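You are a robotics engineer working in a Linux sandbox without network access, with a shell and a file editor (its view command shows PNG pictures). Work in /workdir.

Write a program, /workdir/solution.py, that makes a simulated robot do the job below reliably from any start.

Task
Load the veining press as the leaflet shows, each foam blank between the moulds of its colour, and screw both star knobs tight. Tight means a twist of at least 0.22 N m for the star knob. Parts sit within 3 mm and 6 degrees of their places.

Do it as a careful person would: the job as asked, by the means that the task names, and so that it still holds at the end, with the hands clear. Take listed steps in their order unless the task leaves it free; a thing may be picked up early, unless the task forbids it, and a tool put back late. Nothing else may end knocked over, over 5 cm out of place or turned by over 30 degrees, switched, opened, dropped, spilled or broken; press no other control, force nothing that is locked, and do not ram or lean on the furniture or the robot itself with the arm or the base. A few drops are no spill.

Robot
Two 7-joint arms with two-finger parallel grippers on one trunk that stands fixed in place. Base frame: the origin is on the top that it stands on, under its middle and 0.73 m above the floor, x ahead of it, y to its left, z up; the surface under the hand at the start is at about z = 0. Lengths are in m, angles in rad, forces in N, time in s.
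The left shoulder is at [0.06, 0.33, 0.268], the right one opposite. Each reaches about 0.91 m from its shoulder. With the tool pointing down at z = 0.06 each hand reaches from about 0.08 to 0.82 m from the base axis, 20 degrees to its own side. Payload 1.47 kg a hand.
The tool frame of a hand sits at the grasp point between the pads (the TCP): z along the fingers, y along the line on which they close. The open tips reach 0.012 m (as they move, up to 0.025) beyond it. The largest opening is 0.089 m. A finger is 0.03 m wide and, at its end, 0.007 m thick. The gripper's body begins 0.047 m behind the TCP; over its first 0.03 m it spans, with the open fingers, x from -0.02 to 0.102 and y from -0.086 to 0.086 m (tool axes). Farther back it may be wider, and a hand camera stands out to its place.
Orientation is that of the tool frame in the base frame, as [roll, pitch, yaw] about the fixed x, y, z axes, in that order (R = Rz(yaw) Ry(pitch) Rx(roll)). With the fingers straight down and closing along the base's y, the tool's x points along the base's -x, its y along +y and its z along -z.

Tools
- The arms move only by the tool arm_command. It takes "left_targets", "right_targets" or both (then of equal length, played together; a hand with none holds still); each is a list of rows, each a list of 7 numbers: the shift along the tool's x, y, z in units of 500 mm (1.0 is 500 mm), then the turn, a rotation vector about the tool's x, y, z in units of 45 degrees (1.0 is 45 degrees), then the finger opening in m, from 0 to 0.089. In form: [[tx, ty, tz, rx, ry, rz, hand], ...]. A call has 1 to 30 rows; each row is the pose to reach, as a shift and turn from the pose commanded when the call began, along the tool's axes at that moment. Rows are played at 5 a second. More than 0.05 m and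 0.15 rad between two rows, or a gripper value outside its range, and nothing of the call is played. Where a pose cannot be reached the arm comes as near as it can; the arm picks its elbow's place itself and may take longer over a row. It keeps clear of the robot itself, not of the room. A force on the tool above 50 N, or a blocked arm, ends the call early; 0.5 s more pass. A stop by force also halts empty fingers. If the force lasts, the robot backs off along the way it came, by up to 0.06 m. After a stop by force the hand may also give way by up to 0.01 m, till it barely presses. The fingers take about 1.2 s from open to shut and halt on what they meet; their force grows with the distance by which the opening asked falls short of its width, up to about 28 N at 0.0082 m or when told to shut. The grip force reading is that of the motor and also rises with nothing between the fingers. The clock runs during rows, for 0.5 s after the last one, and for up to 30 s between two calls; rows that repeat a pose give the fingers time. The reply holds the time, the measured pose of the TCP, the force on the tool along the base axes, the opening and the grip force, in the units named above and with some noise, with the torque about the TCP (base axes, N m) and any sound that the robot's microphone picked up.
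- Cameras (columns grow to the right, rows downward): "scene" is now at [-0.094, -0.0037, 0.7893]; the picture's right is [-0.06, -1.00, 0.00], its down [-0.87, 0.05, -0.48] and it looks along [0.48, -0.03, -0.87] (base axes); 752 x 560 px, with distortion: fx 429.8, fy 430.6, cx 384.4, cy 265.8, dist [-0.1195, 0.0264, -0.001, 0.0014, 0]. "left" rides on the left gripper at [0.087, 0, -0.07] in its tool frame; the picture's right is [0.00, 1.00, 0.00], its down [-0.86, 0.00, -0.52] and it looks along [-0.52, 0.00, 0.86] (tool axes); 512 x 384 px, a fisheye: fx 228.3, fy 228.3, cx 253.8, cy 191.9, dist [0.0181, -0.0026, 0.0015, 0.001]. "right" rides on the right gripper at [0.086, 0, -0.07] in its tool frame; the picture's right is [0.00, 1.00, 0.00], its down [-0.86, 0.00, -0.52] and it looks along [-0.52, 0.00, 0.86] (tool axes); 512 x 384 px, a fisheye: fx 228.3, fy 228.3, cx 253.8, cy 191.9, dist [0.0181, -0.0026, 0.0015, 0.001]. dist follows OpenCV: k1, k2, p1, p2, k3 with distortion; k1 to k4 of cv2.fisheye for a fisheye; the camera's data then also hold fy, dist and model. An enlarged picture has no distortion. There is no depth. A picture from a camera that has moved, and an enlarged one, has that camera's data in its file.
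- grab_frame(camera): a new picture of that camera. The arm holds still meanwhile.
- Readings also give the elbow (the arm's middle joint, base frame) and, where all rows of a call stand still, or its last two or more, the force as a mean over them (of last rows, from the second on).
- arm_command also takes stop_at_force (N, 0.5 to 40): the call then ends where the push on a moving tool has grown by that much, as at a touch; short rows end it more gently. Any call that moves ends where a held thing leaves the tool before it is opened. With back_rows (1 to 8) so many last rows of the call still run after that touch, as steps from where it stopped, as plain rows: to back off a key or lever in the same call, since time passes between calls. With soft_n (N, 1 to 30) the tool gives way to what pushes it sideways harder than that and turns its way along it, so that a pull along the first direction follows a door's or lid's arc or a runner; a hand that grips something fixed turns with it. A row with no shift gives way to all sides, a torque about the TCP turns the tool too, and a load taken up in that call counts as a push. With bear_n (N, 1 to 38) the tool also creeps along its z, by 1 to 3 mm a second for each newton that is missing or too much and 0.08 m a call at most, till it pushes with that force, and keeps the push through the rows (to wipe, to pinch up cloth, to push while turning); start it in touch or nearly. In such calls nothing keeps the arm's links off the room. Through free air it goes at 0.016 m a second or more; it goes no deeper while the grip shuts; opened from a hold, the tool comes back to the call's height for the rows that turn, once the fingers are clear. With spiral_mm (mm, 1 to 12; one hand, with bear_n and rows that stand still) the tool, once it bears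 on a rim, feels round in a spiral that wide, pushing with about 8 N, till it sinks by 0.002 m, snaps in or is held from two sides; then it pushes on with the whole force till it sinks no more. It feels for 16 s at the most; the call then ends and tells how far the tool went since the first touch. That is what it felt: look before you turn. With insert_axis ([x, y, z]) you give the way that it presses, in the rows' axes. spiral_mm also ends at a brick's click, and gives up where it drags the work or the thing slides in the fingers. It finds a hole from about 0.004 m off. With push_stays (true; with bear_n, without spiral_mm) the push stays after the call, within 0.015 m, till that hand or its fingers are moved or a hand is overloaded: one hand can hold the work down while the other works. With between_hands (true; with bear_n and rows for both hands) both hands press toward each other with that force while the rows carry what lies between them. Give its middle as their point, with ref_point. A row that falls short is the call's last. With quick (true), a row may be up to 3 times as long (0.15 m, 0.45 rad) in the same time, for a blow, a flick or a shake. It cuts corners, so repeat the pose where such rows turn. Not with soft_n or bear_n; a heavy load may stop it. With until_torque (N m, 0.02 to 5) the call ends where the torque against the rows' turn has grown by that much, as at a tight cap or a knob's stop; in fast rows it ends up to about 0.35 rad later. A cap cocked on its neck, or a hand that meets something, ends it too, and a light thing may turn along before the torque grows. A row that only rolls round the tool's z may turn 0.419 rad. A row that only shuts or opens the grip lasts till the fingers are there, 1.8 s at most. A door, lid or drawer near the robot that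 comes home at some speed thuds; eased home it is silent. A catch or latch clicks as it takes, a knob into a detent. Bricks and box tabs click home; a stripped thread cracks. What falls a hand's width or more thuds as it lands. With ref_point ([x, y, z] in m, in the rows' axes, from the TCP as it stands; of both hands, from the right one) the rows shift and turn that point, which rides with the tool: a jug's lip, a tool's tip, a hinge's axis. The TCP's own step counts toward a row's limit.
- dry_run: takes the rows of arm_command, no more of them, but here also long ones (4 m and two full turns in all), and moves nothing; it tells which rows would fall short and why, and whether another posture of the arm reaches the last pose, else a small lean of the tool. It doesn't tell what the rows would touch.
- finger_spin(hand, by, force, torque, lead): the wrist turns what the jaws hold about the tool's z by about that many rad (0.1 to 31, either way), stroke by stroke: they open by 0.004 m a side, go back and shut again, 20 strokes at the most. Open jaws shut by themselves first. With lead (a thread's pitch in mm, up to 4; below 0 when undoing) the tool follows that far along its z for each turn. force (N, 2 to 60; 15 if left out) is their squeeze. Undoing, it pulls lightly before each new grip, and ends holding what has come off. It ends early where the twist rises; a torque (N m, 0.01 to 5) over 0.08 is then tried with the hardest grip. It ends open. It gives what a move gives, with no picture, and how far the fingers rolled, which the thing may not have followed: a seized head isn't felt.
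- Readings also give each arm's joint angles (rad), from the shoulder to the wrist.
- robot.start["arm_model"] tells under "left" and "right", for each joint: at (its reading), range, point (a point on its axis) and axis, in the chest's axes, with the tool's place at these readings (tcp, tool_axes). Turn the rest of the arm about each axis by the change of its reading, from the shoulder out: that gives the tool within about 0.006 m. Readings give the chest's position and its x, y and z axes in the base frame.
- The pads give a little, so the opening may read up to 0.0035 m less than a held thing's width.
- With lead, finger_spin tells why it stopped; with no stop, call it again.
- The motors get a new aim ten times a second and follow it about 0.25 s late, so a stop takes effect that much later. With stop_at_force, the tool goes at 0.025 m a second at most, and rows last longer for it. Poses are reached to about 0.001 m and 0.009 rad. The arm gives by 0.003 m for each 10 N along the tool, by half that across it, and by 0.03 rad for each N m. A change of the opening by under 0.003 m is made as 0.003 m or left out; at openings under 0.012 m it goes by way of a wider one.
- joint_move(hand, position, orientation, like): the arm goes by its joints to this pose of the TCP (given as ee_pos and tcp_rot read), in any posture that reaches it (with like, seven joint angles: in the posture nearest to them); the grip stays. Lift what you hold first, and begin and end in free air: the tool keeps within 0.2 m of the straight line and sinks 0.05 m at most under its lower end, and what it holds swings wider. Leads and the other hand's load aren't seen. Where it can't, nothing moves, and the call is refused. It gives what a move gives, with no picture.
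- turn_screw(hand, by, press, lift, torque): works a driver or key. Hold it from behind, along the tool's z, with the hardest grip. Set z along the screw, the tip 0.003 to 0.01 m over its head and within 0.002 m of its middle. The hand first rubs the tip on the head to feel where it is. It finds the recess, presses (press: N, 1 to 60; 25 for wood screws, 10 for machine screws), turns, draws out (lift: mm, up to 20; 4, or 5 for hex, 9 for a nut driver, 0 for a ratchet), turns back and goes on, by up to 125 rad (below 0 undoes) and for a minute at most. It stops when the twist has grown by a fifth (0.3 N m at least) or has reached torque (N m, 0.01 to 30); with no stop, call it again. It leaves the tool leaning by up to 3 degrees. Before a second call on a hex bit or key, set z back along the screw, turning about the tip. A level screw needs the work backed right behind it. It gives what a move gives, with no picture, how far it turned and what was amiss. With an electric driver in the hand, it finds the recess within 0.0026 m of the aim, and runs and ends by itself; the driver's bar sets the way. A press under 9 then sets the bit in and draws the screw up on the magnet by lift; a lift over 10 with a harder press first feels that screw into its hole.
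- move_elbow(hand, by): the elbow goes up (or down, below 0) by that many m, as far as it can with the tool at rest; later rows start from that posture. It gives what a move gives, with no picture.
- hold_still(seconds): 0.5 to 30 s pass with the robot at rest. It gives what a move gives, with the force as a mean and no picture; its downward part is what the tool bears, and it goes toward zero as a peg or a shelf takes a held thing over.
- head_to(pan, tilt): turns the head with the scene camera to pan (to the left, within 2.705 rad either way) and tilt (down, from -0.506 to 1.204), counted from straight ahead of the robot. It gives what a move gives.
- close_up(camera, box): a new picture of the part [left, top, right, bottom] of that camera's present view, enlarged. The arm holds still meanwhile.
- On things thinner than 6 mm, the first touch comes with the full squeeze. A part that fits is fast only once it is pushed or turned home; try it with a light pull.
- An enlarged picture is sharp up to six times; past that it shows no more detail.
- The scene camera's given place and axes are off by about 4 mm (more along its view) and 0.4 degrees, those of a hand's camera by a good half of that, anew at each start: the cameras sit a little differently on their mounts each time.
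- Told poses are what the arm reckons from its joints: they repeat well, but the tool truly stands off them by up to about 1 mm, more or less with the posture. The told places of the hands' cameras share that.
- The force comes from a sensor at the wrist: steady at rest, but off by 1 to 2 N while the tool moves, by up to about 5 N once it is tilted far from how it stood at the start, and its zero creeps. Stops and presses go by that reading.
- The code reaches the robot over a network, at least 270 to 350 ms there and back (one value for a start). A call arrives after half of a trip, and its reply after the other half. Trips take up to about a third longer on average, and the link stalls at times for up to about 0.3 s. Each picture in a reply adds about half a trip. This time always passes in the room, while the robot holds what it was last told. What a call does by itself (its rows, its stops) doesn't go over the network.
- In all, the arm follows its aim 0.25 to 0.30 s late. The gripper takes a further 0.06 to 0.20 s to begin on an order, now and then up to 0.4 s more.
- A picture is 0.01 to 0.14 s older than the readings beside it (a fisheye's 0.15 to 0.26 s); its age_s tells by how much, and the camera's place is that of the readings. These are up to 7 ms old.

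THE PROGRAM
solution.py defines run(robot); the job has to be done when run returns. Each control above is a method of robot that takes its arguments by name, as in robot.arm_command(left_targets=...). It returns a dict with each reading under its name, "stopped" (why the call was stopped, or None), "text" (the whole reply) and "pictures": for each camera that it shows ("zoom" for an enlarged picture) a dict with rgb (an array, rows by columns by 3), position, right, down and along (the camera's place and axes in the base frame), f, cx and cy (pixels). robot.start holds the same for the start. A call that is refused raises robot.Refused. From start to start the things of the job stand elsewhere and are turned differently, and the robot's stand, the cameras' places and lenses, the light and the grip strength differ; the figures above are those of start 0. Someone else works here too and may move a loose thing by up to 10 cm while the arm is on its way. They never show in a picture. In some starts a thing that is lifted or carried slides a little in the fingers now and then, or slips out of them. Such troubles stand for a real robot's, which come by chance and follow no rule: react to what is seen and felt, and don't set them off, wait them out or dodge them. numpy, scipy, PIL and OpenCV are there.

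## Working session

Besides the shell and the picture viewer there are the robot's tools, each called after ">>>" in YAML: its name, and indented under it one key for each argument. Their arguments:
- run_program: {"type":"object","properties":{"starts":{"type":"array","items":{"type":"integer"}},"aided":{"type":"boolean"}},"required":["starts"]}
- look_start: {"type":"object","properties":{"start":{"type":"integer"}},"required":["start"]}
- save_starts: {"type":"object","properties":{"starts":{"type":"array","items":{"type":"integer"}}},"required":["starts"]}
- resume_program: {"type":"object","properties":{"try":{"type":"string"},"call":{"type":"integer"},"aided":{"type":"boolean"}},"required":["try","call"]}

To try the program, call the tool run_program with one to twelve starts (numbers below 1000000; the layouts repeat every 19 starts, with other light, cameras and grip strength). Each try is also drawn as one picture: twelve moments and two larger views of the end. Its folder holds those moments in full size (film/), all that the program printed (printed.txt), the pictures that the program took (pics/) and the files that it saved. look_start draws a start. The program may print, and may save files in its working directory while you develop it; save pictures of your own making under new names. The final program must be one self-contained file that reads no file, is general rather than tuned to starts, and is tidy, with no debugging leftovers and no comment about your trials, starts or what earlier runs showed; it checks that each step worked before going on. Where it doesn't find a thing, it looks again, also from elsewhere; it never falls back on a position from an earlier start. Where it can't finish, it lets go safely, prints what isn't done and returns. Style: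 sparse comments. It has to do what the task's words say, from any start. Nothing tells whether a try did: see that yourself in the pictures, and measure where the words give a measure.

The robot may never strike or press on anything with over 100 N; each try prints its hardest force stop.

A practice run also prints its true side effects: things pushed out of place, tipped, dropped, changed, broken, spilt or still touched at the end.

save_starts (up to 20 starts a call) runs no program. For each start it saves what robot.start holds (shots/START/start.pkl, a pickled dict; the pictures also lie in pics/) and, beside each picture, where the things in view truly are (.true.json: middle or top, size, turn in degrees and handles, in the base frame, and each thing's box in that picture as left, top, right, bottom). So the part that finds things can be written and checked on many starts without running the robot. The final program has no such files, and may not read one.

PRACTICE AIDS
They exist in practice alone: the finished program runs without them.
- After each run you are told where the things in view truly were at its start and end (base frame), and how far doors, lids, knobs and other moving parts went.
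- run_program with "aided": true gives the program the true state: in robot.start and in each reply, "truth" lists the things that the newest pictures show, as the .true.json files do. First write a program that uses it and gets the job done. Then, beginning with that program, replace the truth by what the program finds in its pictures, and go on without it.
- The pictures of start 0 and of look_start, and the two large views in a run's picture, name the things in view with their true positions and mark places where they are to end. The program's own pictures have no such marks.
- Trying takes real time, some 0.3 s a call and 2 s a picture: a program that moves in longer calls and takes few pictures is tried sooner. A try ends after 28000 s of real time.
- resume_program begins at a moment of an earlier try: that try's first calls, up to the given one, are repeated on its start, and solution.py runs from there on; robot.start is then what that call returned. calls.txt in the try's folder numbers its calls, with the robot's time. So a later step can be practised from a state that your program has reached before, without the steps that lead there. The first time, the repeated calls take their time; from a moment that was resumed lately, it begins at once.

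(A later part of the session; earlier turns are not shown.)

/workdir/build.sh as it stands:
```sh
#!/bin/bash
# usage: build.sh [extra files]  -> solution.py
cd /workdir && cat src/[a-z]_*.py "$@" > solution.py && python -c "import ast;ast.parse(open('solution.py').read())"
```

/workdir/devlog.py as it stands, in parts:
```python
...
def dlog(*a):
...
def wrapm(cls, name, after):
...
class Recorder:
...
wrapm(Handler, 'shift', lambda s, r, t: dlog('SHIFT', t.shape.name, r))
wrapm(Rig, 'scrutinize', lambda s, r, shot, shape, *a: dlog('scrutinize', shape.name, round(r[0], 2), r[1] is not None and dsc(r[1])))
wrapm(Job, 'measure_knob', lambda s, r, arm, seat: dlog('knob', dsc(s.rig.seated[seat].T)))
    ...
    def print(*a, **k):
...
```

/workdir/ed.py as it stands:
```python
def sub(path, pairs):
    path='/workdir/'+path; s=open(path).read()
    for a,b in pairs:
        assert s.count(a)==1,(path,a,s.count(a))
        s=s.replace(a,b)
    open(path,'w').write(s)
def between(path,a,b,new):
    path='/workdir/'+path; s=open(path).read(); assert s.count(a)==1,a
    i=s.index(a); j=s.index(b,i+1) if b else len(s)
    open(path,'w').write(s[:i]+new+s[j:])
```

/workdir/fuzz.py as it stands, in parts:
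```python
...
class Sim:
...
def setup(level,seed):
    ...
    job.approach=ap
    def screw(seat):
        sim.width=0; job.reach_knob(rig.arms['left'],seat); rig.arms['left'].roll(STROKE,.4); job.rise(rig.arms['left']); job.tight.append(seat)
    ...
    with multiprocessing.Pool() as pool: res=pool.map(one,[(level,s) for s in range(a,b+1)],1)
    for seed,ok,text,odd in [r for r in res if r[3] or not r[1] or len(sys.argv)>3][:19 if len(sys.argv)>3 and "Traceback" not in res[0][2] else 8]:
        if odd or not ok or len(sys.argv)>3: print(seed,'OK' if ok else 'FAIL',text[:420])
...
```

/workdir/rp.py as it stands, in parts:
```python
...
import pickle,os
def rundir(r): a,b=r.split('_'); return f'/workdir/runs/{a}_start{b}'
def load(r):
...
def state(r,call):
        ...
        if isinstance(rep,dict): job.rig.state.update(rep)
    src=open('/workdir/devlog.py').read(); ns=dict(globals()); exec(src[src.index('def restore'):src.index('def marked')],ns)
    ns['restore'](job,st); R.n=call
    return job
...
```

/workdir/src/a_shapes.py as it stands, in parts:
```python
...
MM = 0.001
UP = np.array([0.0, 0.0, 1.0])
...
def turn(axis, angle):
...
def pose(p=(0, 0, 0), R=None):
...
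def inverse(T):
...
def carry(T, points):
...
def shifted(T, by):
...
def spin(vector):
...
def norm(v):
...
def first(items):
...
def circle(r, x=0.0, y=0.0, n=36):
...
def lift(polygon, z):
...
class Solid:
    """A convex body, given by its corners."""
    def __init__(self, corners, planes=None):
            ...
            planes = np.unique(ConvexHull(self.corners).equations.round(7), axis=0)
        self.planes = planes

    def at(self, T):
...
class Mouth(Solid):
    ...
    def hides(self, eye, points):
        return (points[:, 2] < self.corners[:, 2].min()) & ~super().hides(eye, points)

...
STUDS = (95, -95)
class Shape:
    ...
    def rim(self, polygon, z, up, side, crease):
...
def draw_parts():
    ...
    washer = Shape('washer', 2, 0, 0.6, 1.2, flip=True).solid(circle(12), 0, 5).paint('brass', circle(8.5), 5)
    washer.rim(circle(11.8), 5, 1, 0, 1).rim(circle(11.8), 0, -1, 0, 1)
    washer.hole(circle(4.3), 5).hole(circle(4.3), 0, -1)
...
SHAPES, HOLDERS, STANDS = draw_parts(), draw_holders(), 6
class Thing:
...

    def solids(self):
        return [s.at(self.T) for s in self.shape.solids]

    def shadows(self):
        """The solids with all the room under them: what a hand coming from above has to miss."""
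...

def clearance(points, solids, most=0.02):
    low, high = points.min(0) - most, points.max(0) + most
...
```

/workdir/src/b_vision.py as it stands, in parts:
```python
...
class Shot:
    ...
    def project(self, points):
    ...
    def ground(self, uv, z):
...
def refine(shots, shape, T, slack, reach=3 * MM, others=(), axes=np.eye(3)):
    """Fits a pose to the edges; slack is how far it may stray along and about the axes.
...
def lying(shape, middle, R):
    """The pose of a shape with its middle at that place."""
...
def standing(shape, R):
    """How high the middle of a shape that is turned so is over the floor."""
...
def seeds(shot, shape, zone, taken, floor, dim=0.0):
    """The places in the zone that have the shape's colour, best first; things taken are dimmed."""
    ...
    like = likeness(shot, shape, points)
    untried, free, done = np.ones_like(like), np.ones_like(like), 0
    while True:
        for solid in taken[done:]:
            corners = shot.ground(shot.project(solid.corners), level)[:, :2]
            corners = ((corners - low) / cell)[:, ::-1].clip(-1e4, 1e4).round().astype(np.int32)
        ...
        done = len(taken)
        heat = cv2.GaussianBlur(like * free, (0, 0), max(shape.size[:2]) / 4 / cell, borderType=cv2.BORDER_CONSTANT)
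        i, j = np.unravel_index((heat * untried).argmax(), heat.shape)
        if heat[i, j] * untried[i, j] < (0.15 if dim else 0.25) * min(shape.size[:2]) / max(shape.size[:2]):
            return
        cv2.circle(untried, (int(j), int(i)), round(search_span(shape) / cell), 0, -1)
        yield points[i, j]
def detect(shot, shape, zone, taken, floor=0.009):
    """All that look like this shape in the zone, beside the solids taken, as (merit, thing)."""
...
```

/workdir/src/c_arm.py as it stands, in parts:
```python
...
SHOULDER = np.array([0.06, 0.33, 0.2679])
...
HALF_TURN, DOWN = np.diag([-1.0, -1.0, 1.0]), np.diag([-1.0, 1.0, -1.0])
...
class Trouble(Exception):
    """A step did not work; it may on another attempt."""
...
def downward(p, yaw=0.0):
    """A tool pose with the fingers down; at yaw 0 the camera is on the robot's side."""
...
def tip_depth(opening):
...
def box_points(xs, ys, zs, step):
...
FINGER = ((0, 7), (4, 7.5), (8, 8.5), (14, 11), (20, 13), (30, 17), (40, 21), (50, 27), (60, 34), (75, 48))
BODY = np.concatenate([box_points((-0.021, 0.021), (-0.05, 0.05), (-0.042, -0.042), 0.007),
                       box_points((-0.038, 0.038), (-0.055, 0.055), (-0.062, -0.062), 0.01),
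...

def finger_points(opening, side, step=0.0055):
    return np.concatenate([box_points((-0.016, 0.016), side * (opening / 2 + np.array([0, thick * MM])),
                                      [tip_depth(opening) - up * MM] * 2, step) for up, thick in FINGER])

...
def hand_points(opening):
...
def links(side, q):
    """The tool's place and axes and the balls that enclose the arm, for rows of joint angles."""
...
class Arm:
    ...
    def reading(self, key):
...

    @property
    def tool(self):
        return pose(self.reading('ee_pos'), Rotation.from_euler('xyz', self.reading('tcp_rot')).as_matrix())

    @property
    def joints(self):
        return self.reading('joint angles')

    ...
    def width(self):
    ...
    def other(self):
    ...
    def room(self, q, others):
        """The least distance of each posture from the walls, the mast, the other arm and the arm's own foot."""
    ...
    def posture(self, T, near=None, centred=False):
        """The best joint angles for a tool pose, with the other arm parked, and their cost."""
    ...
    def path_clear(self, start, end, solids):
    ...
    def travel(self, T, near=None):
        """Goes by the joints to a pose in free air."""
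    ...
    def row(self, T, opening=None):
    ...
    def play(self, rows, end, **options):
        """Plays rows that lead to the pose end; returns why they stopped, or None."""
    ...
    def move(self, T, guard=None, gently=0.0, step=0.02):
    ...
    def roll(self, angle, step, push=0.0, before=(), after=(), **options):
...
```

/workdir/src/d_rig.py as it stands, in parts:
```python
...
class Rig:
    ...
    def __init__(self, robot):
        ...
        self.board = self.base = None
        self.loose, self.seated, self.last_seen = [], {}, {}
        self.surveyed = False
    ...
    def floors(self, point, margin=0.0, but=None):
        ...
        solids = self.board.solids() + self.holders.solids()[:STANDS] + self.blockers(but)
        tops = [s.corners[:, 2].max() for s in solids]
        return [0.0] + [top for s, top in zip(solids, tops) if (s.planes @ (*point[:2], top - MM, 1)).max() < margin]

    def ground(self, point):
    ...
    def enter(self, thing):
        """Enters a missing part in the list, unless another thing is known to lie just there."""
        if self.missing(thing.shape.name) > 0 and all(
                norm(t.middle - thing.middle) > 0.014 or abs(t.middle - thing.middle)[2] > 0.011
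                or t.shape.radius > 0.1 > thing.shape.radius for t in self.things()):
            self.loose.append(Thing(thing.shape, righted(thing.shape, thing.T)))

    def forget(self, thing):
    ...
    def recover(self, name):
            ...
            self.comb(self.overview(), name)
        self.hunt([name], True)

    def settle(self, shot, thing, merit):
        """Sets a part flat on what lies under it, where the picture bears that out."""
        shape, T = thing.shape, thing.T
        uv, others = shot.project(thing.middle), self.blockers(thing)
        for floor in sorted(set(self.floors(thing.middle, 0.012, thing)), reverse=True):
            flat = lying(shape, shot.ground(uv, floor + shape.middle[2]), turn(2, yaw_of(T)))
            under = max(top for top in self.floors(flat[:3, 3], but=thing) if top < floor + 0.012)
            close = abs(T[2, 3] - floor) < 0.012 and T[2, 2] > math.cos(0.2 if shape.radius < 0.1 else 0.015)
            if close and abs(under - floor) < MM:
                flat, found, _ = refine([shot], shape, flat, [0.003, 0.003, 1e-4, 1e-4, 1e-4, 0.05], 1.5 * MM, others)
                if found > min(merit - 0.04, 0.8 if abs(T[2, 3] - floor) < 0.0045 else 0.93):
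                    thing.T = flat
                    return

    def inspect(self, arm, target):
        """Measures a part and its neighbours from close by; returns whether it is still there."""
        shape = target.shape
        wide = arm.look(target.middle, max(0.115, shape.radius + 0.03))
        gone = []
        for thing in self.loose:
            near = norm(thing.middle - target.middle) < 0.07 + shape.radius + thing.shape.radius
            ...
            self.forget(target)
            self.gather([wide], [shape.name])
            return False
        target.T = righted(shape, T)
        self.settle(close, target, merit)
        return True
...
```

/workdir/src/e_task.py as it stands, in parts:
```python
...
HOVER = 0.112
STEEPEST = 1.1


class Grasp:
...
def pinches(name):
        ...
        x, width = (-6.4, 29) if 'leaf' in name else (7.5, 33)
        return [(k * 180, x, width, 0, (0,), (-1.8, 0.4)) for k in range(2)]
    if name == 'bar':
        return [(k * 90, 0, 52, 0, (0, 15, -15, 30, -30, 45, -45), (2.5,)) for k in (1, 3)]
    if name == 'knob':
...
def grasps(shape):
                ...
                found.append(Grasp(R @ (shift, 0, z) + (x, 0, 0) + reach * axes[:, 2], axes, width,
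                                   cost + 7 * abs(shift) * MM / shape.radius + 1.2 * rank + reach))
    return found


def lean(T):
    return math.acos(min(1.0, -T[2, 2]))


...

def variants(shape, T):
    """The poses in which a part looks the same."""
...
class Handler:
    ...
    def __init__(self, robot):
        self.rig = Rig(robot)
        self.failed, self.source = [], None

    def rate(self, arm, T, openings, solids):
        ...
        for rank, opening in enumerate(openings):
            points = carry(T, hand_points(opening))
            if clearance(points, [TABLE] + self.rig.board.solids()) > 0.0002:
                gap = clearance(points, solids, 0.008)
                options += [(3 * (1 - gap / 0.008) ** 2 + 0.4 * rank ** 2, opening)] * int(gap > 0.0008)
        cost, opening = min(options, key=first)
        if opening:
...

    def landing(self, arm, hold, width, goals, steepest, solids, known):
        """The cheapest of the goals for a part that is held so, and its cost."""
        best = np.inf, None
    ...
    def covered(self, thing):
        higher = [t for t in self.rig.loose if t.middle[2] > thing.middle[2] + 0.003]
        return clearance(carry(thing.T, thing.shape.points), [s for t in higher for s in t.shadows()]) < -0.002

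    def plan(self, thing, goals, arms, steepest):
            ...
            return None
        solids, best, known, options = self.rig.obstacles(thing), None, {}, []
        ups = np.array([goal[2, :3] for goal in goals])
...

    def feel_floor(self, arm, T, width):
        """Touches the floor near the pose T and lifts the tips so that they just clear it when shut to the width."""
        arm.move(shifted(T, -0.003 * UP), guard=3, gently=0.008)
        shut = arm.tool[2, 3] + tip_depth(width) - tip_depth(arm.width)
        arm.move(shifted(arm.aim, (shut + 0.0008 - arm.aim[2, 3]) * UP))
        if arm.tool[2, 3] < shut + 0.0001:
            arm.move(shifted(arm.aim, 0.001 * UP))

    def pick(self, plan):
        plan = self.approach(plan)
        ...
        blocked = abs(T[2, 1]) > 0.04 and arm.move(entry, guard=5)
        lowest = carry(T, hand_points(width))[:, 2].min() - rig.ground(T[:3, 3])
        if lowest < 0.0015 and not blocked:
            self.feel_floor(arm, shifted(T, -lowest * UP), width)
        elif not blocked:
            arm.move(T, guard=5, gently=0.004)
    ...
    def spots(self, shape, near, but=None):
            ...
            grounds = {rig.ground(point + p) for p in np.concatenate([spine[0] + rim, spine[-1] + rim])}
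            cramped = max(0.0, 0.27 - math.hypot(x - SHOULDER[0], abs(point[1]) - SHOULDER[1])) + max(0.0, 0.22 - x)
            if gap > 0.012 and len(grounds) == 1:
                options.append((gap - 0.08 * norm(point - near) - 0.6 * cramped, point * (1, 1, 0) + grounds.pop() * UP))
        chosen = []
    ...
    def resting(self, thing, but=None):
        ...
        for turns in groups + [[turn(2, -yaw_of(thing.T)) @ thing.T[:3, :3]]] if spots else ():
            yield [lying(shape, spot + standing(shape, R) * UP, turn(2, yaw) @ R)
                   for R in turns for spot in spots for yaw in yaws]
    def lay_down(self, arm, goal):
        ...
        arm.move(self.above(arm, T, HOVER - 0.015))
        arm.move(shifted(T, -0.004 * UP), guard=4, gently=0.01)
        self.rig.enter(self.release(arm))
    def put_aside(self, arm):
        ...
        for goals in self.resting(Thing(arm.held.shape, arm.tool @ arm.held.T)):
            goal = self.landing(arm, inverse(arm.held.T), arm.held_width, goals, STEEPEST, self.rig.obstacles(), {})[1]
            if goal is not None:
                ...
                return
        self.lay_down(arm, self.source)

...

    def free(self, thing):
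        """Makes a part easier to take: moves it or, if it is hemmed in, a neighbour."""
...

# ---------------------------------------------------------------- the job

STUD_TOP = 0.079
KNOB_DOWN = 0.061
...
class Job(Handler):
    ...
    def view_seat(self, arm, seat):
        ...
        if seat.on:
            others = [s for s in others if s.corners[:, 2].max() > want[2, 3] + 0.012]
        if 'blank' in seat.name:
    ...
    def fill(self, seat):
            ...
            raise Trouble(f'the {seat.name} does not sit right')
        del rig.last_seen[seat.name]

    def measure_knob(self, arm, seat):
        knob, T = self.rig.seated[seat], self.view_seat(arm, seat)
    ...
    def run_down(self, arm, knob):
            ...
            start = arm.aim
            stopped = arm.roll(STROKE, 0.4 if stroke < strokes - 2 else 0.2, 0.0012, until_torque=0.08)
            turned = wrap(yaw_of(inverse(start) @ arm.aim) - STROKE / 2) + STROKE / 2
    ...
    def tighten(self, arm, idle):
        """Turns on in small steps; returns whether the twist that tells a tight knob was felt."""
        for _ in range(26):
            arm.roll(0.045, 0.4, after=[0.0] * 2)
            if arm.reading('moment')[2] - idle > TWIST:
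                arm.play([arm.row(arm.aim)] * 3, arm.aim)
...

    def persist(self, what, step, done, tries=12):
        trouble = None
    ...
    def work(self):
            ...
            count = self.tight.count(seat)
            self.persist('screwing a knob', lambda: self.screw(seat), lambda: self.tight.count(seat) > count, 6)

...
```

```bash
cd /workdir && cat > /tmp/e.py <<'E'
import sys; sys.path.insert(0,'/workdir')
from ed import *
sub('src/a_shapes.py',[("circle(11.8), 5, 1, 0, 1).rim(circle(11.8)","circle(11.57), 5, 1, 0, 1).rim(circle(11.57)"),
("        self.planes = planes\n","        self.planes, self.top = planes, self.corners[:, 2].max()\n"),
("""    def solids(self):
        return [s.at(self.T) for s in self.shape.solids]
""","""    @property
    def points(self):
        return carry(self.T, self.shape.points)

    def solids(self):
        return [s.at(self.T) for s in self.shape.solids]
""")])
sub('src/b_vision.py',[("""    \"\"\"The places in the zone that have the shape's colour, best first; things taken are dimmed.\"\"\"""",
"""    \"\"\"The places in the zone that have the shape's colour, patches of its size first; things taken are dimmed.\"\"\""""),
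("""    untried, free, done = np.ones_like(like), np.ones_like(like), 0
""","""    untried, free, done = np.ones_like(like), np.ones_like(like), 0
    blur, least = max(shape.size[:2]) / 4 / cell, (0.15 if dim else 0.25) * min(shape.size[:2]) / max(shape.size[:2])
    around = cv2.GaussianBlur(like, (0, 0), min(4 * blur, 20))
"""),
("""        heat = cv2.GaussianBlur(like * free, (0, 0), max(shape.size[:2]) / 4 / cell, borderType=cv2.BORDER_CONSTANT)
        i, j = np.unravel_index((heat * untried).argmax(), heat.shape)
        if heat[i, j] * untried[i, j] < (0.15 if dim else 0.25) * min(shape.size[:2]) / max(shape.size[:2]):
            return
""","""        heat = cv2.GaussianBlur(like * free, (0, 0), blur, borderType=cv2.BORDER_CONSTANT) * untried
        if heat.max() < least:
            return
        i, j = np.unravel_index((heat * (heat >= least) * (1.05 - around) ** 2).argmax(), heat.shape)
""")])
between('src/c_arm.py',"BODY = np.concatenate(","\n\ndef finger_points","""# palm, bracket, housing, camera, junction box, wrist
HAND_BOXES = MM * np.array([((-21, 21), (-50, 50), (-62, -42)), ((21, 45), (-30, 30), (-62, -46)),
                            ((-38, 38), (-55, 55), (-120, -62)), ((30, 108), (-22, 22), (-100, -58)),
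                            ((-62, -38), (-35, 35), (-120, -78)), ((-60, 60), (-60, 60), (-200, -120))])
BODY_SOLIDS = [Solid(box_points(*box, 1)) for box in HAND_BOXES]
BODY = np.concatenate([box_points(*box, 0.014 if box[2, 1] > -0.1 else 0.04) for box in HAND_BOXES])
""")
sub('src/d_rig.py',[("self.loose, self.seated, self.last_seen = [], {}, {}","self.loose, self.phantoms, self.seated, self.last_seen = [], [], {}, {}"),
("""        tops = [s.corners[:, 2].max() for s in solids]
        return [0.0] + [top for s, top in zip(solids, tops) if (s.planes @ (*point[:2], top - MM, 1)).max() < margin]
""","""        return [0.0] + [s.top for s in solids if (s.planes @ (*point[:2], s.top - MM, 1)).max() < margin]
"""),
("""        \"\"\"Enters a missing part in the list, unless another thing is known to lie just there.\"\"\"
        if self.missing(thing.shape.name) > 0 and all(
                norm(t.middle - thing.middle) > 0.014 or abs(t.middle - thing.middle)[2] > 0.011
                or t.shape.radius > 0.1 > thing.shape.radius for t in self.things()):
            self.loose.append(Thing(thing.shape, righted(thing.shape, thing.T)))
""","""        \"\"\"Enters a missing part in the list, unless it is known that it cannot lie there.\"\"\"
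        shape, middle = thing.shape, thing.middle
        foot = middle - (standing(shape, thing.T[:3, :3]) - 0.004) * UP
        sunk = clearance(foot[None], self.base.solids()[:1]) < -MM
        taken = any(norm(t.middle - middle) < 0.014 and abs(t.middle - middle)[2] < 0.011
                    and not t.shape.radius > 0.1 > shape.radius for t in self.things())
        ruled_out = any(t.shape is shape and norm(t.middle - middle) < 0.02 for t in self.phantoms)
        if self.missing(shape.name) > 0 and not (sunk or taken or ruled_out):
            self.loose.append(Thing(shape, righted(shape, thing.T)))
"""),
("""        self.hunt([name], True)
""","""        self.hunt([name], True)
        doubted = [t for t in self.phantoms if t.shape.name == name]
        if doubted and self.missing(name) > 0:
            self.phantoms = [t for t in self.phantoms if t not in doubted]
            self.last_seen[name] = doubted[-1].middle
            self.recover(name)
"""),
("""            self.gather([wide], [shape.name])
            return False
""","""            self.gather([wide], [shape.name])
            self.phantoms.append(target)
            return False
""")])
sub('src/e_task.py',[("(0,), (-1.8, 0.4)) for k","(0,), (-2.2,)) for k"),
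("(0, 15, -15, 30, -30, 45, -45), (2.5,))","(0, 15, -15, 30, -30, 45, -45, 70, -70, 98, -98), (2.5,))"),
("""                                   cost + 7 * abs(shift) * MM / shape.radius + 1.2 * rank + reach))
    return found
""","""                                   cost + 7 * abs(shift) * MM / shape.radius + 1.2 * rank + reach))
    # Off a bare floor, only the corners of the pads get hold of a blank.
    for (yaw, x, width, *_), pitch in itertools.product(pinches(shape.name) * (top < 3), (12, -12, 25, -25, 40, -40)):
        axes = turn(2, math.radians(yaw)) @ DOWN @ turn(1, math.radians(pitch))
        found.append(Grasp((x, 0, 0.4 + 2 * abs(axes[2, 0])) + 14 * np.sign(axes[2, 0]) * axes[:, 0], axes, width, 1))
    return found
"""),
("""        self.failed, self.source = [], None
""","""        self.failed, self.tried, self.source = [], [], None

    def surroundings(self, thing=None, floor=0.0):
        \"\"\"The solids round a part: those that a hand may touch from above, and those to keep off.\"\"\"
        solids = [TABLE] + self.rig.board.solids() + self.rig.obstacles(thing)
        level = max(BOARD_TOP, floor) + 0.0012
        return [s for s in solids if s.top < level], [s for s in solids if s.top >= level]

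    def hand_gap(self, T, opening, solids):
        floors, walls = solids
        points = carry(T, hand_points(opening))
        if clearance(points, floors) < 0.0002:
            return 0.0
        studs = carry(inverse(T) @ self.rig.base.T, STUD_POINTS)
        return min(clearance(points, walls, 0.008), clearance(studs, BODY_SOLIDS) - 0.005)
"""),
("""            points = carry(T, hand_points(opening))
            if clearance(points, [TABLE] + self.rig.board.solids()) > 0.0002:
                gap = clearance(points, solids, 0.008)
                options += [(3 * (1 - gap / 0.008) ** 2 + 0.4 * rank ** 2, opening)] * int(gap > 0.0008)
""","""            gap = self.hand_gap(T, opening, solids)
            options += [(3 * (1 - gap / 0.008) ** 2 + 0.4 * rank ** 2, opening)] * int(gap > 0.0008)
"""),
("STEEPEST = 1.1\n","STEEPEST = 1.1\nSTUD_POINTS = MM * np.array([(0, y, z) for y in STUDS for z in range(35, 80, 4)])\n"),
("clearance(carry(thing.T, thing.shape.points), [s","clearance(thing.points, [s"),
("solids, best, known, options = self.rig.obstacles(thing), None, {}, []","solids, there = self.surroundings(thing, thing.points[:, 2].min()), self.surroundings(thing)\n        best, known, options = None, {}, []"),
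("goals, steepest, solids, known)\n                if cost","goals, steepest, there, known)\n                if cost"),
("STEEPEST, self.rig.obstacles(), {})[1]","STEEPEST, self.surroundings(), {})[1]"),
("""        lowest = carry(T, hand_points(width))[:, 2].min() - rig.ground(T[:3, 3])
        if lowest < 0.0015 and not blocked:
            self.feel_floor(arm, shifted(T, -lowest * UP), width)
""","""        hand = carry(T, hand_points(width))
        scant = 'blank' in name and hand[:, 2].min() > thing.middle[2] - 0.0015
        low = clearance(hand, self.surroundings(thing, thing.points[:, 2].min())[0]) < 0.0015
        if (low or scant) and not blocked:
            self.feel_floor(arm, T, width)
"""),
("spot + standing(shape, R) * UP, turn","spot + (standing(shape, R) + 0.003) * UP, turn"),
("arm.move(shifted(T, -0.004 * UP), guard=4, gently=0.01)","arm.move(shifted(T, -0.007 * UP), guard=4, gently=0.01)"),
("self.lay_down(arm, self.source)","self.lay_down(arm, shifted(self.source, 0.003 * UP))"),
("""            cramped = max(0.0, 0.27 - math.hypot(x - SHOULDER[0], abs(point[1]) - SHOULDER[1])) + max(0.0, 0.22 - x)
""",""),
("- 0.6 * cramped, point","- cramped(point), point"),
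("""def variants(shape, T):""","""def cramped(point):
    \"\"\"How much too near a place is to the arms' feet.\"\"\"
    return 0.6 * (max(0.0, 0.27 - norm(abs(point[:2]) - SHOULDER[:2])) + max(0.0, 0.22 - point[0]))


def variants(shape, T):"""),
("if s.corners[:, 2].max() > want","if s.top > want"),
("until_torque=0.08","until_torque=0.12"),
("""        for _ in range(26):
            arm.roll(0.045, 0.4, after=[0.0] * 2)
""","""        for step in range(26):
            arm.roll(0.045, 0.4, after=[0.0] * 2)
            if step >= 8 and arm.reading('moment')[2] - idle < 0.1:
                break
"""),
("tries=12","tries=20"),("self.tight.count(seat) > count, 6)","self.tight.count(seat) > count, 10)"),
("""        del rig.last_seen[seat.name]
""","""        del rig.last_seen[seat.name]
        self.tried = []
"""),
])
between('src/e_task.py',"    def feel_floor(","    def pick(","""    def feel_floor(self, arm, T, width):
        \"\"\"Touches the floor near the pose T, and leaves the tips room to sink as they shut to the width.\"\"\"
        arm.move(shifted(T, -0.004 * UP), guard=3, gently=0.009)
        sink = tip_depth(width) - tip_depth(arm.width)
        if sink > 0.0016:
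            arm.move(shifted(arm.aim, (sink - 0.0005) * UP))

""")
between('src/e_task.py',"    def free(self","\n\n# ---------------------------------------------------------------- the job","""    def slides(self, thing):
        \"\"\"The level shifts that take a part into more open room, best first.\"\"\"
        rig, points = self.rig, thing.points + 0.0015 * UP
        solids = [s for s in rig.obstacles(thing) + rig.board.solids() if s.top > points[:, 2].min()]
        around, options = rig.obstacles(thing), []

        def merit(by):
            flat = (points + by) * (1, 1, 0)
            return clearance(flat, around, 0.04) - cramped(thing.middle + by) - 0.05 * norm(by)

        least, now = min(clearance(points, solids) - MM, 2 * MM), merit(np.zeros(3))
        for way in lift(circle(0.01, n=16), 0):
            for by in np.outer(range(1, 14), way):
                if clearance(points + by, solids) < least:
                    break
                if len({rig.ground(p + by) for p in points[::8]} | {rig.ground(thing.middle)}) == 1:
                    options.append((now - merit(by), by))
        return [by for loss, by in sorted(options, key=first) if loss < -0.004]

    def plan_drag(self, thing):
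        \"\"\"An arm, its pose with the shut fingertips on a part, and a shift; None where there is none.\"\"\"
        top = np.append(thing.middle[:2], thing.points[:, 2].max() + MM)
        solids, hands = self.surroundings(thing, top[2] - 0.002), []
        for arm, k, pitch in itertools.product(self.rig.arms.values(), range(12), (0, 0.45, -0.45)):
            R = turn(2, k * math.pi / 6) @ DOWN @ turn(1, pitch)
            T = pose(top, R) @ pose((0.016 * np.sign(R[2, 0].round(3)), 0, -tip_depth(0)))
            cost, joints, _ = self.rate(arm, T, [MM], solids)
            hands += [(cost, arm, T, joints)] * int(cost < np.inf)
        for by, (_, arm, T, joints) in itertools.product(self.slides(thing)[:30], sorted(hands, key=first)[:16]):
            if all(self.hand_gap(shifted(T, share * by), MM, solids) > 0.0008 for share in np.linspace(1, 0.1, 10)):
                last = arm.posture(shifted(T, by), joints)[0]
                if last is not None and abs(last - joints).max() < 0.9:
                    return arm, T, joints, by

    def drag(self, thing):
        \"\"\"Slides a part into the open under the fingertips; returns whether it could.\"\"\"
        rig, plan = self.rig, not self.covered(thing) and self.plan_drag(thing)
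        if plan:
            rig.view_from(plan[0], thing.middle, 0.15)
            if not rig.inspect(plan[0], thing):
                raise Trouble(f'the {thing.shape.name} is not where it was')
            plan = self.plan_drag(thing)
        if not plan:
            return False
        arm, T, joints, by = plan
        rig.park(arm.other)
        arm.travel(self.above(arm, T), joints)
        arm.grip(0.0)
        depth = min(T[2, 3] + 0.004 - thing.middle[2], 0.004 + 0.03 * (abs(thing.T[2, 2]) < 0.99))
        arm.move(shifted(T, -depth * UP), guard=3, gently=depth + 0.004)
        if arm.tool[2, 3] > T[2, 3] + 0.004:
            raise Trouble(f'the fingers met something over the {thing.shape.name}')
        start = arm.aim
        rows = [arm.row(shifted(start, max(0.0, share) * by)) for share in np.linspace(-0.1, 1, 28)]
        arm.play(rows, shifted(start, by), bear_n=4)
        thing.T = shifted(thing.T, 0.95 * (arm.tool - start)[:3, 3] * (1, 1, 0))
        self.rise(arm)
        arm.grip(0.05)
        rig.inspect(arm, thing)
        return True

    def free(self, thing):
        \"\"\"Makes a part easier to take: moves it or, if it is hemmed in, a neighbour.\"\"\"
        gaps = {t: clearance(thing.points, t.shadows(), 0.06) for t in self.rig.loose if t is not thing}
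        near = sorted((t for t in gaps if gaps[t] < 0.06), key=gaps.get)
        ways = [(way, t) for t in [thing] + near for way in (self.shift, self.drag)]
        for way, t in sorted(ways, key=lambda option: self.tried.count((option[0], option[1].shape)) // 2):
            self.tried.append((way, t.shape))
            if way(t):
                return
            self.tried.pop()
        self.rig.forget(thing)
        raise Trouble(f'the {thing.shape.name} cannot be taken')
""")
sub('devlog.py',[("wrapm(Rig, 'scrutinize'","wrapm(Handler, 'drag', lambda s, r, t: dlog('SHIFT drag', t.shape.name, r))\nwrapm(Rig, 'scrutinize'")])
sub('fuzz.py',[("    def screw(seat):","    drag=job.drag\n    def dr(t):\n        sim.width=0; r=drag(t); out.extend(['drag-'+t.shape.name[:7]]*r); return r\n    job.drag=dr\n    def screw(seat):")])
E
python /tmp/e.py && ./build.sh && cat > t.py <<'E'
from rp import *
job=at('013_15',202,206); rig=job.rig
rig.park=lambda a:None
shots=rig.overview(); sh=SHAPES['sleeve']; print(len(BODY))
taken=rig.blockers()+rig.holders.solids()[-1:]
for shot in shots:
    print([ (round(m,2),desc(t.T)) for m,t in detect(shot,sh,rig.zone,taken)])
    print([ (p[:2]*1000).round().tolist() for p in itertools.islice(seeds(shot,sh,rig.zone,taken,0.009),30)][:6])
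rig.loose=[t for t in rig.loose if t.shape is not sh]; rig.gather(shots,['sleeve']); print(desc(rig.loose[-1].T))
E
python t.py; export OMP_NUM_THREADS=1 OPENBLAS_NUM_THREADS=1; python fuzz.py 1 19-56
```

```text
816
[(np.float64(0.79), '[366.62 -43.1   18.3 ] yaw -87.3 up [-21. 999. -25.]')]
[[224.0, 65.0], [224.0, 27.0], [226.0, 49.0], [375.0, 52.0], [195.0, 283.0], [535.0, 360.0]]
[]
[[109.0, 301.0], [92.0, 551.0], [94.0, 522.0], [110.0, 317.0], [195.0, 83.0], [148.0, 76.0]]
[(np.float64(0.87), '[ 213.32 -231.54   17.87] yaw -2.9 up [-1000.   -25.    -6.]'), (np.float64(0.8), '[366.8  -43.18  18.28] yaw -86.9 up [-25. 999. -24.]')]
[[206.0, -230.0], [190.0, -229.0], [132.0, -499.0], [116.0, -308.0], [105.0, -23.0], [199.0, -22.0]]
[ 213.32 -231.54   17.87] yaw -178.5 up [-1000.   -25.    -6.]
19 FAIL Traceback (most recent call last):
  File "/workdir/fuzz.py", line 77, in one
    try: job.work(); ok=1
         ~~~~~~~~^^
  File "<string>", line 1972, in work
  File "<string>", line 1960, in persist
  File "<string>", line 1972, in <lambda>
  File "<string>", line 1860, in fill
  File "<string>", line 1441, in plan
  File "<string>", line 1349, in grasps
TypeError: can't multiply sequence by non-int of type 'nump
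20 FAIL Traceback (most recent call last):
  File "/workdir/fuzz.py", line 77, in one
    try: job.work(); ok=1
         ~~~~~~~~^^
  File "<string>", line 1972, in work
  File "<string>", line 1960, in persist
  File "<string>", line 1972, in <lambda>
  File "<string>", line 1860, in fill
  File "<string>", line 1441, in plan
  File "<string>", line 1349, in grasps
TypeError: can't multiply sequence by non-int of type 'nump
21 FAIL Traceback (most recent call last):
  File "/workdir/fuzz.py", line 77, in one
    try: job.work(); ok=1
         ~~~~~~~~^^
  File "<string>", line 1972, in work
  File "<string>", line 1960, in persist
  File "<string>", line 1972, in <lambda>
  File "<string>", line 1860, in fill
  File "<string>", line 1441, in plan
  File "<string>", line 1349, in grasps
TypeError: can't multiply sequence by non-int of type 'nump
22 FAIL Traceback (most recent call last):
  File "/workdir/fuzz.py", line 77, in one
    try: job.work(); ok=1
         ~~~~~~~~^^
  File "<string>", line 1972, in work
  File "<string>", line 1960, in persist
  File "<string>", line 1972, in <lambda>
  File "<string>", line 1860, in fill
  File "<string>", line 1441, in plan
  File "<string>", line 1349, in grasps
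TypeError: can't multiply sequence by non-int of type 'nump
23 FAIL Traceback (most recent call last):
  File "/workdir/fuzz.py", line 77, in one
    try: job.work(); ok=1
         ~~~~~~~~^^
  File "<string>", line 1972, in work
  File "<string>", line 1960, in persist
  File "<string>", line 1972, in <lambda>
  File "<string>", line 1860, in fill
  File "<string>", line 1441, in plan
  File "<string>", line 1349, in grasps
TypeError: can't multiply sequence by non-int of type 'nump
24 FAIL Traceback (most recent call last):
  File "/workdir/fuzz.py", line 77, in one
    try: job.work(); ok=1
         ~~~~~~~~^^
  File "<string>", line 1972, in work
  File "<string>", line 1960, in persist
  File "<string>", line 1972, in <lambda>
  File "<string>", line 1860, in fill
  File "<string>", line 1441, in plan
  File "<string>", line 1349, in grasps
TypeError: can't multiply sequence by non-int of type 'nump
25 FAIL Traceback (most recent call last):
  File "/workdir/fuzz.py", line 77, in one
    try: job.work(); ok=1
         ~~~~~~~~^^
  File "<string>", line 1972, in work
  File "<string>", line 1960, in persist
  File "<string>", line 1972, in <lambda>
  File "<string>", line 1860, in fill
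  File "<string>", line 1441, in plan
  File "<string>", line 1349, in grasps
TypeError: can't multiply sequence by non-int of type 'nump
26 FAIL Traceback (most recent call last):
  File "/workdir/fuzz.py", line 77, in one
    try: job.work(); ok=1
         ~~~~~~~~^^
  File "<string>", line 1972, in work
  File "<string>", line 1960, in persist
  File "<string>", line 1972, in <lambda>
  File "<string>", line 1860, in fill
  File "<string>", line 1441, in plan
  File "<string>", line 1349, in grasps
TypeError: can't multiply sequence by non-int of type 'nump
0 of 38
```

```bash
cd /workdir && cat > /tmp/e.py <<'E'
import sys; sys.path.insert(0,'/workdir')
from ed import *
sub('src/e_task.py',[("    for (yaw, x, width, *_), pitch in itertools.product(pinches(shape.name) * (top < 3), (12, -12, 25, -25, 40, -40)):",
"    pitches = (12, -12, 25, -25, 40, -40) if 'blank' in shape.name else ()\n    for (yaw, x, width, *_), pitch in itertools.product(pinches(shape.name), pitches):")])
between('src/d_rig.py',"    def settle(","    def inspect(","""    def settle(self, shot, thing, merit):
        \"\"\"Sets a part flat on what lies under it, where the picture bears that out.\"\"\"
        shape, middle, R = thing.shape, thing.middle, thing.T[:3, :3]
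        k = abs(R[2]).argmax()
        tilt = np.cross(R[:, k] * np.sign(R[2, k]), UP)
        if norm(tilt) > (0.2 if shape.radius < 0.1 else 0.015):
            return
        R = spin(tilt * (1 + norm(tilt) ** 2 / 6)) @ R
        height, others = standing(shape, R), self.blockers(thing)
        for floor in sorted(set(self.floors(middle, 0.012, thing)), reverse=True):
            place, off = shot.ground(shot.project(middle), floor + height), abs(middle[2] - height - floor)
            under = max(top for top in self.floors(place, but=thing) if top < floor + 0.012)
            if off < 0.012 and abs(under - floor) < MM:
                T, found, _ = refine([shot], shape, lying(shape, place, R), [0.003, 0.003, 1e-4, 1e-4, 1e-4, 0.05],
                                     1.5 * MM, others)
                if found > min(merit - 0.04, 0.8 if off < 0.0045 else 0.93):
                    thing.T = T
                    return

""")
sub('fuzz.py',[('else 8]:','else 1 if "Traceback" in res[0][2] else 10]:')])
E
python /tmp/e.py && ./build.sh && python t.py | tail -1; export OMP_NUM_THREADS=1 OPENBLAS_NUM_THREADS=1; python fuzz.py 1 19-56
```

```text
[ 216.53 -234.28    9.  ] yaw -178.6 up [-1000.   -25.    -0.]
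21 OK llmR lpmL lbR pbL ulmR upmL sR15 sR15 bR wR wL kR kR15 room 12 25s ['sleeve[ 186. -377.]u1', 'washer[ 346. -342.]u1', 'upper petal mould[383. 238.]u1'] lower leaf mould: there is no clear way x1
30 OK llmL lpmL lbL pbL12 ulmL upmL sL sR bR wR wR kR kR room 36 12s ['sleeve[414. 141.]u1', 'petal blank[306. 154.]u1', 'sleeve[ 328. -354.]u1'] knob: there is no clear way x1
33 FAIL llmL lpmL lbR pbL ulmL upmL sR sR room 39 65s ['bar[407.  23.]u1', 'lower leaf mould[316. 396.]u1', 'sleeve[ 478. -133.]u1'] bar: the bar cannot be taken x10
40 OK llmR lpmL lbR pbL ulmR upmL sR15 sL15 bR wR wL kR kR15 room 13 22s ['washer[ 259. -285.]u1', 'lower petal mould[357. 396.]u1', 'knob[ 250. -361.]u1'] lower leaf mould: there is no clear way x1
44 OK llmL lpmL lbR pbL ulmL upmL sR sR bR wR wR kR kL room 11 11s ['lower leaf mould[315. 539.]u1', 'knob[ 261. -263.]u1', 'bar[148.  15.]u1'] knob: there is no clear way x3
49 OK llmL lpmL lbL pbL12 ulmL upmL sR sL bR wR wR kR kR room 36 9s ['lower petal mould[455. 343.]u1', 'petal blank[419. 100.]u1', 'sleeve[394. 143.]u1'] knob: there is no clear way x1
37 of 38
```

```bash
cd /workdir && cat > /tmp/e.py <<'E'
import sys; sys.path.insert(0,'/workdir')
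from ed import *
between('src/a_shapes.py',"def clearance(",None,"""def clearances(points, solids, most):
    \"\"\"Each point's distance from the nearest solid, up to most.\"\"\"
    low, high, gaps = points.min(0) - most, points.max(0) + most, np.full(len(points), most)
    for solid in solids:
        if (solid.high > low).all() and (solid.low < high).all():
            gaps = np.minimum(gaps, (solid.planes[:, :3] @ points.T + solid.planes[:, 3:]).max(0))
    return gaps


def clearance(points, solids, most=0.02):
    return clearances(points, solids, most).min()
""")
sub('src/a_shapes.py',[("        self.planes, self.top = planes, self.corners[:, 2].max()\n","        self.planes, self.low, self.high = planes, self.corners.min(0), self.corners.max(0)\n        self.top = self.high[2]\n"),
("points[:, 2] < self.corners[:, 2].min()","points[:, 2] < self.low[2]")])
sub('src/e_task.py',[("""            flat = (points + by) * (1, 1, 0)
            return clearance(flat, around, 0.04) - cramped(thing.middle + by) - 0.05 * norm(by)
""","""            gaps = clearances((points + by) * (1, 1, 0), around, 0.04)
            return 0.5 * gaps.min() + gaps.mean() - cramped(thing.middle + by) - 0.03 * norm(by)
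"""),("if loss < -0.004]","if loss < -0.002]")])
E
python /tmp/e.py && ./build.sh; export OMP_NUM_THREADS=1 OPENBLAS_NUM_THREADS=1; python fuzz.py 1 33-33 v;  python fuzz.py 2 57-94 | cut -c1-330
```

```text
33 OK llmL lpmL lbR pbL ulmL upmL sR sR drag-bar bR15 wR wR kR kR room 35 14s
1 of 1
57 OK llmL lpmL lbL pbL12 ulmR upmL sL sL bR wR wR kR kL room 12 16s ['sleeve[138.  80.]u1', 'sleeve[142. -13.]u-1', 'petal blank[345. 150.]u1'] sleeve: there is no clear way x2
59 OK llmL15 lpmL45 lpmL lbL25 pbL25 ulmL ulmL30 ulmL upmL sR15 sL15 bR wR wL kR kR15 room 9 26s ['petal blank[373. 173.]u1', 'upper leaf mould[234. 181.]u0', 'lower petal mould[312. 281.]u0'] lower leaf mould: there is no clear way x1
65 FAIL llmL lpmL drag-leaf bl bL lbR40 room 23 43s ['knob[ 350. -222.]u1', 'washer[ 433. -138.]u1', 'leaf blank[306. 270.]u-1'] leaf blank: there is no clear way x17
68 OK llmL lpmL lbL pbL12 ulmR upmL30 upmL sR sL bR wR wR kR kR60 room 10 12s ['petal blank[383. 217.]u1', 'knob[ 414. -322.]u0', 'upper petal mould[455. 273.]u0'] knob: there is no clear way x1
77 OK llmL lpmL lbL pbL12 ulmL45 ulmL upmL sR sL bR wR wR kR kR41 kL room 10 16s ['knob[ 316. -288.]u0', 'petal blank[472. 210.]u-1', 'upper leaf mould[309. 257.]u0'] knob: there is no clear way x1
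78 OK llmR lpmL lbR pbL ulmR upmL sR15 sL15 bR wR wL kR kR60 room 13 17s ['knob[ 277. -403.]u0', 'washer[ 277. -266.]u1', 'bar[ 375. -249.]u1'] lower leaf mould: there is no clear way x1
80 OK llmL lpmL lbL25 pbL25 ulmL15 upmL sR sL bL wR wR kL kR45 kR kL45 kL30 kL room 8 21s ['knob[ 397. -164.]u-1', 'petal blank[285. 250.]u1', 'leaf blank[183. 256.]u-1'] knob: there is no clear way x1
37 of 38
```

```bash
cd /workdir && cat > t.py <<'E'
from fuzz import *
import tv
lv,seed=map(int,sys.argv[1:3])
sim,job,notes,out=setup(lv,seed)
route=Arm.route; N=[0]
def r(self,T,near):
    try: return route(self,T,near)
    except Trouble as t:
        N[0]+=1; start=self.joints; goal=self.posture(T,near)[0]
        print(self.name,t,'held',self.held and self.held.shape.name,'from',desc(self.tool),start,'\n to',desc(T),goal)
        if goal is not None:
            q=start+np.linspace(0,1,12)[:,None]*(goal-start); print('  room',(self.room(q,self.other.joints)*1000).round(), 'z',(links(self.side,q)[0][:,2]*1000).round())
        if N[0]>=int(sys.argv[3]): sys.exit()
        raise
Arm.route=r
job.work()
E
python t.py 2 65 3; python t.py 2 78 1;  python t.py 2 77 1; python t.py 2 57 1
```

```text
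right there is no clear way held None from [310.   448.37 140.94] yaw 90.0 up [   0.  643. -766.] [ 1.14  0.98  0.17  1.11  0.27  0.42 -0.6 ] 
 to [ 370. -320.  300.] yaw -17.2 up [    0.     0. -1000.] [-0.04 -0.58  0.06  2.36  0.03  1.36  0.3 ]
  room [ 27.  11.  69. 136. 111.  86.  72.  63.  43.  32.  31.  40.] z [141. 176. 208. 236. 260. 280. 295. 306. 312. 313. 309. 300.]
placing the leaf blank: there is no clear way
right there is no clear way held None from [310.   448.37 140.94] yaw 90.0 up [   0.  643. -766.] [ 1.14  0.98  0.17  1.11  0.27  0.42 -0.6 ] 
 to [ 370. -320.  300.] yaw -17.2 up [    0.     0. -1000.] [-0.04 -0.58  0.06  2.36  0.03  1.36  0.3 ]
  room [ 27.  11.  69. 136. 111.  86.  72.  63.  43.  32.  31.  40.] z [141. 176. 208. 236. 260. 280. 295. 306. 312. 313. 309. 300.]
placing the leaf blank: there is no clear way
right there is no clear way held None from [310.   448.37 140.94] yaw 90.0 up [   0.  643. -766.] [ 1.14  0.98  0.17  1.11  0.27  0.42 -0.6 ] 
 to [ 370. -320.  300.] yaw -17.2 up [    0.     0. -1000.] [-0.04 -0.58  0.06  2.36  0.03  1.36  0.3 ]
  room [ 27.  11.  69. 136. 111.  86.  72.  63.  43.  32.  31.  40.] z [141. 176. 208. 236. 260. 280. 295. 306. 312. 313. 309. 300.]
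right there is no clear way held None from [ 370. -470.  300.] yaw -17.2 up [   -0.    -0. -1000.] [-0.43 -0.47  0.    2.28  0.    1.33 -0.12] 
 to [246.   319.   124.19] yaw 76.0 up [    0.     0. -1000.] [ 0.94  0.93  0.64  1.1  -0.52  1.27  0.2 ]
  room [ 92. 134.  99.  64.  46.  46.  66. 104. 100.  21.  -4.  41.] z [300. 301. 298. 290. 279. 264. 246. 225. 203. 178. 152. 124.]
left there is no clear way held None from [370. 420. 300.] yaw 17.2 up [    0.    -0. -1000.] [-0.26 -0.54 -0.01  2.33 -0.01  1.35  0.02] 
 to [ 289.   -340.    136.99] yaw 60.0 up [    0.     0. -1000.] [ 1.29  1.06 -0.14  0.68  0.12  1.41  2.25]
  room [136. 136. 136. 122.  95.  82.  85. 106. 136.  78.   4.  15.] z [300. 314. 321. 323. 318. 307. 291. 269. 242. 210. 175. 137.]
left there is no clear way held None from [334.    95.   136.99] yaw 0.0 up [    0.     0. -1000.] [ 0.67 -0.23  0.03  2.57  0.01  0.81  0.7 ] 
 to [141.61 -12.57 136.99] yaw -40.9 up [   -0.    -0. -1000.] [-0.61  0.64  1.98  2.55 -0.71  1.01  1.17]
  room [136. 136. 134. 119. 104.  88.  73.  59.  41.  27.  21.  21.] z [137. 108.  81.  58.  40.  29.  26.  31.  44.  66.  97. 137.]
```

```bash
cd /workdir && cat > /tmp/e.py <<'E'
import sys; sys.path.insert(0,'/workdir')
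from ed import *
between('src/c_arm.py',"    def path_clear(","    def travel(","""    def path_room(self, start, end, solids):
        \"\"\"The least room for the arm between two postures; -1 where the hand would stray or hit something.\"\"\"
        share = np.linspace(0, 1, max(6, math.ceil(abs(end - start).max() / 0.04)))[:, None]
        q = start + share * (end - start)
        places, axes, _ = links(self.side, q)
        line = places[0] + share * (places[-1] - places[0])
        if norm(places[:, None] - line).min(1).max() > 0.17 or places[:, 2].min() < line[:, 2].min() - 0.04:
            return -1
        points = hand_points(self.opening)[::3]
        if self.held:
            points = np.concatenate([points, self.held.points[::3]])
        gaps = [min(clearance(p, solids), p[:, 2].min() - 0.02)
                for p in (carry(pose(*link), points) for link in zip(places, axes))]
        if min(gaps) < min(0.012, gaps[0] - 0.002, gaps[-1] - 0.002):
            return -1
        room = self.room(q, self.other.joints)
        return room.min() + max(0.0, 0.015 - room[0])

    def route(self, T, near):
        \"\"\"The poses and postures on a clear way to a pose.\"\"\"
        start, goal = self.joints, self.posture(T, near)[0]
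        if goal is None:
            raise Trouble('a pose is out of reach')
        here, solids, halfway = self.tool, self.rig.obstacles(), (start + goal) / 2
        middle = pose((here + T)[:3, 3] / 2 + (0.04, 0, 0.03), links(self.side, halfway[None])[1][0])
        home = downward((0.36, -self.side * 0.2, 0.26), self.side * math.pi / 2)
        steps = (0, 0, 0.1), (0.08, 0, 0.06)
        stops = [*((shifted(here, by), start) for by in steps), (middle, halfway), (home, None),
                 *((shifted(T, by), goal) for by in steps[::-1])]
        stops = [(V, self.posture(V, like)[0]) for V, like in stops]
        stops = [(here, start)] + [stop for stop in stops if stop[1] is not None] + [(T, goal)]
        room = functools.cache(lambda a, b: self.path_room(stops[a][1], stops[b][1], solids))
        last = len(stops) - 1
        for margin, n in itertools.product((0.011, 0.002), range(last)):
            for vias in itertools.combinations(range(1, last), n):
                if all(room(a, b) > margin for a, b in zip((0, *vias), (*vias, last))):
                    return [stops[k] for k in (*vias, last)]
        raise Trouble('there is no clear way')

""")
E
python /tmp/e.py && ./build.sh; export OMP_NUM_THREADS=1 OPENBLAS_NUM_THREADS=1; timeout 570 python fuzz.py 2 57-100 | cut -c1-300
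```

```text
57 OK llmL lpmL lbL pbL12 ulmR upmL sL sL bR wR wR kR kL room 12 12s ['sleeve[138.  80.]u1', 'sleeve[142. -13.]u-1', 'petal blank[345. 150.]u1'] sleeve: there is no clear way x2
59 OK llmL15 lpmL45 lpmL lbL25 pbL25 ulmL ulmL30 ulmL upmL sR15 sL15 bR wR wL kR kR15 room 9 18s ['petal blank[373. 173.]u1', 'upper leaf mould[234. 181.]u0', 'lower petal mould[312. 281.]u0'] lower leaf mould: there is no clear way x1
65 FAIL llmL lpmL drag-leaf bl bL lbR40 upmL ulmL15 room 23 20s ['knob[ 350. -222.]u1', 'washer[ 433. -138.]u1', 'leaf blank[306. 270.]u-1'] leaf blank: the leaf blank cannot be taken x8
77 OK llmL lpmL lbL pbL12 ulmL45 ulmL upmL sR sL bR wR wR kR kR41 kL room 10 17s ['knob[ 316. -288.]u0', 'petal blank[472. 210.]u-1', 'upper leaf mould[309. 257.]u0'] knob: there is no clear way x1
43 of 44
```

```bash
cd /workdir && cat > t.py <<'E'
from fuzz import *
lv,seed=map(int,sys.argv[1:3])
sim,job,notes,out=setup(lv,seed)
fill=job.fill; N=[0]
def f(seat):
    if sys.argv[3] in seat.name:
        print(out[-3:],[desc(t.T) for t in job.rig.loose if t.shape is seat.shape]); N[0]+=1
        if N[0]==int(sys.argv[4]):
            th=[t for t in job.rig.loose if t.shape is seat.shape][0]
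            sol=job.surroundings(th,th.points[:,2].min())
            for g in grasps(th.shape):
                T=th.T@g.T
                if lean(T)<1.1: print(round(lean(T),2),round(job.hand_gap(T,g.width+.005,sol)*1000,1),[round(a.posture(T)[1],1) for a in job.rig.arms.values()],end='; ')
            print(job.covered(th),len(job.slides(th)),[(t.shape.name,(t.middle*1000).round()) for t in job.rig.loose if norm(t.middle-th.middle)<.13])
            sys.exit()
    return fill(seat)
job.fill=f
job.work()
E
python t.py 2 65 'leaf bl' 6
```

```text
['llmL', 'lpmL'] ['[306.46 270.08   6.  ] yaw 134.1 up [  -0.    0. 1000.]']
['llmL', 'lpmL', 'drag-leaf bl'] ['[313.73 252.53   6.  ] yaw 134.1 up [  -0.    0. 1000.]']
['lpmL', 'drag-leaf bl', 'bL'] ['[313.73 252.53   6.  ] yaw 134.1 up [  -0.    0. 1000.]']
['drag-leaf bl', 'bL', 'lbR40'] ['[310. 460.   2.] yaw 90.0 up [  -0.    0. 1000.]']
['bL', 'lbR40', 'upmL'] ['[310. 460.   2.] yaw 90.0 up [  -0.    0. 1000.]']
['lbR40', 'upmL', 'ulmL15'] ['[310. 460.   2.] yaw 90.0 up [  -0.    0. 1000.]']
1.05 0.0 [inf, inf]; 0.79 0.0 [np.float64(0.5), np.float64(0.5)]; 0.52 0.0 [np.float64(0.4), np.float64(0.6)]; 0.26 0.0 [np.float64(0.4), inf]; 0.0 0.0 [np.float64(0.1), inf]; 0.26 0.0 [np.float64(0.4), inf]; 0.52 0.0 [np.float64(1.1), inf]; 0.79 0.0 [np.float64(1.1), inf]; 1.05 0.0 [inf, inf]; 1.05 0.0 [inf, inf]; 0.79 0.0 [np.float64(0.1), inf]; 0.52 0.0 [np.float64(0.1), inf]; 0.26 0.0 [np.float64(0.1), inf]; 0.0 0.0 [np.float64(0.1), inf]; 0.26 0.0 [np.float64(0.4), inf]; 0.52 0.0 [np.float64(0.7), np.float64(0.1)]; 0.79 0.0 [np.float64(1.7), np.float64(0.5)]; 1.05 0.0 [inf, inf]; 0.21 0.0 [np.float64(0.2), inf]; 0.21 0.0 [np.float64(0.3), inf]; 0.44 0.0 [np.float64(0.8), inf]; 0.44 0.0 [np.float64(0.4), inf]; 0.7 0.0 [np.float64(1.2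), inf]; 0.7 0.0 [np.float64(0.4), np.float64(0.2)]; 0.21 0.0 [np.float64(0.3), inf]; 0.21 0.0 [np.float64(0.0), inf]; 0.44 0.0 [np.float64(0.4), inf]; 0.44 0.0 [np.float64(0.0), inf]; 0.7 0.0 [np.float64(1.2), np.float64(0.1)]; 0.7 0.0 [np.float64(0.1), inf]; False 0 [('leaf blank', array([310., 460.,   3.])), ('upper petal mould', array([390., 540.,   5.]))]
```

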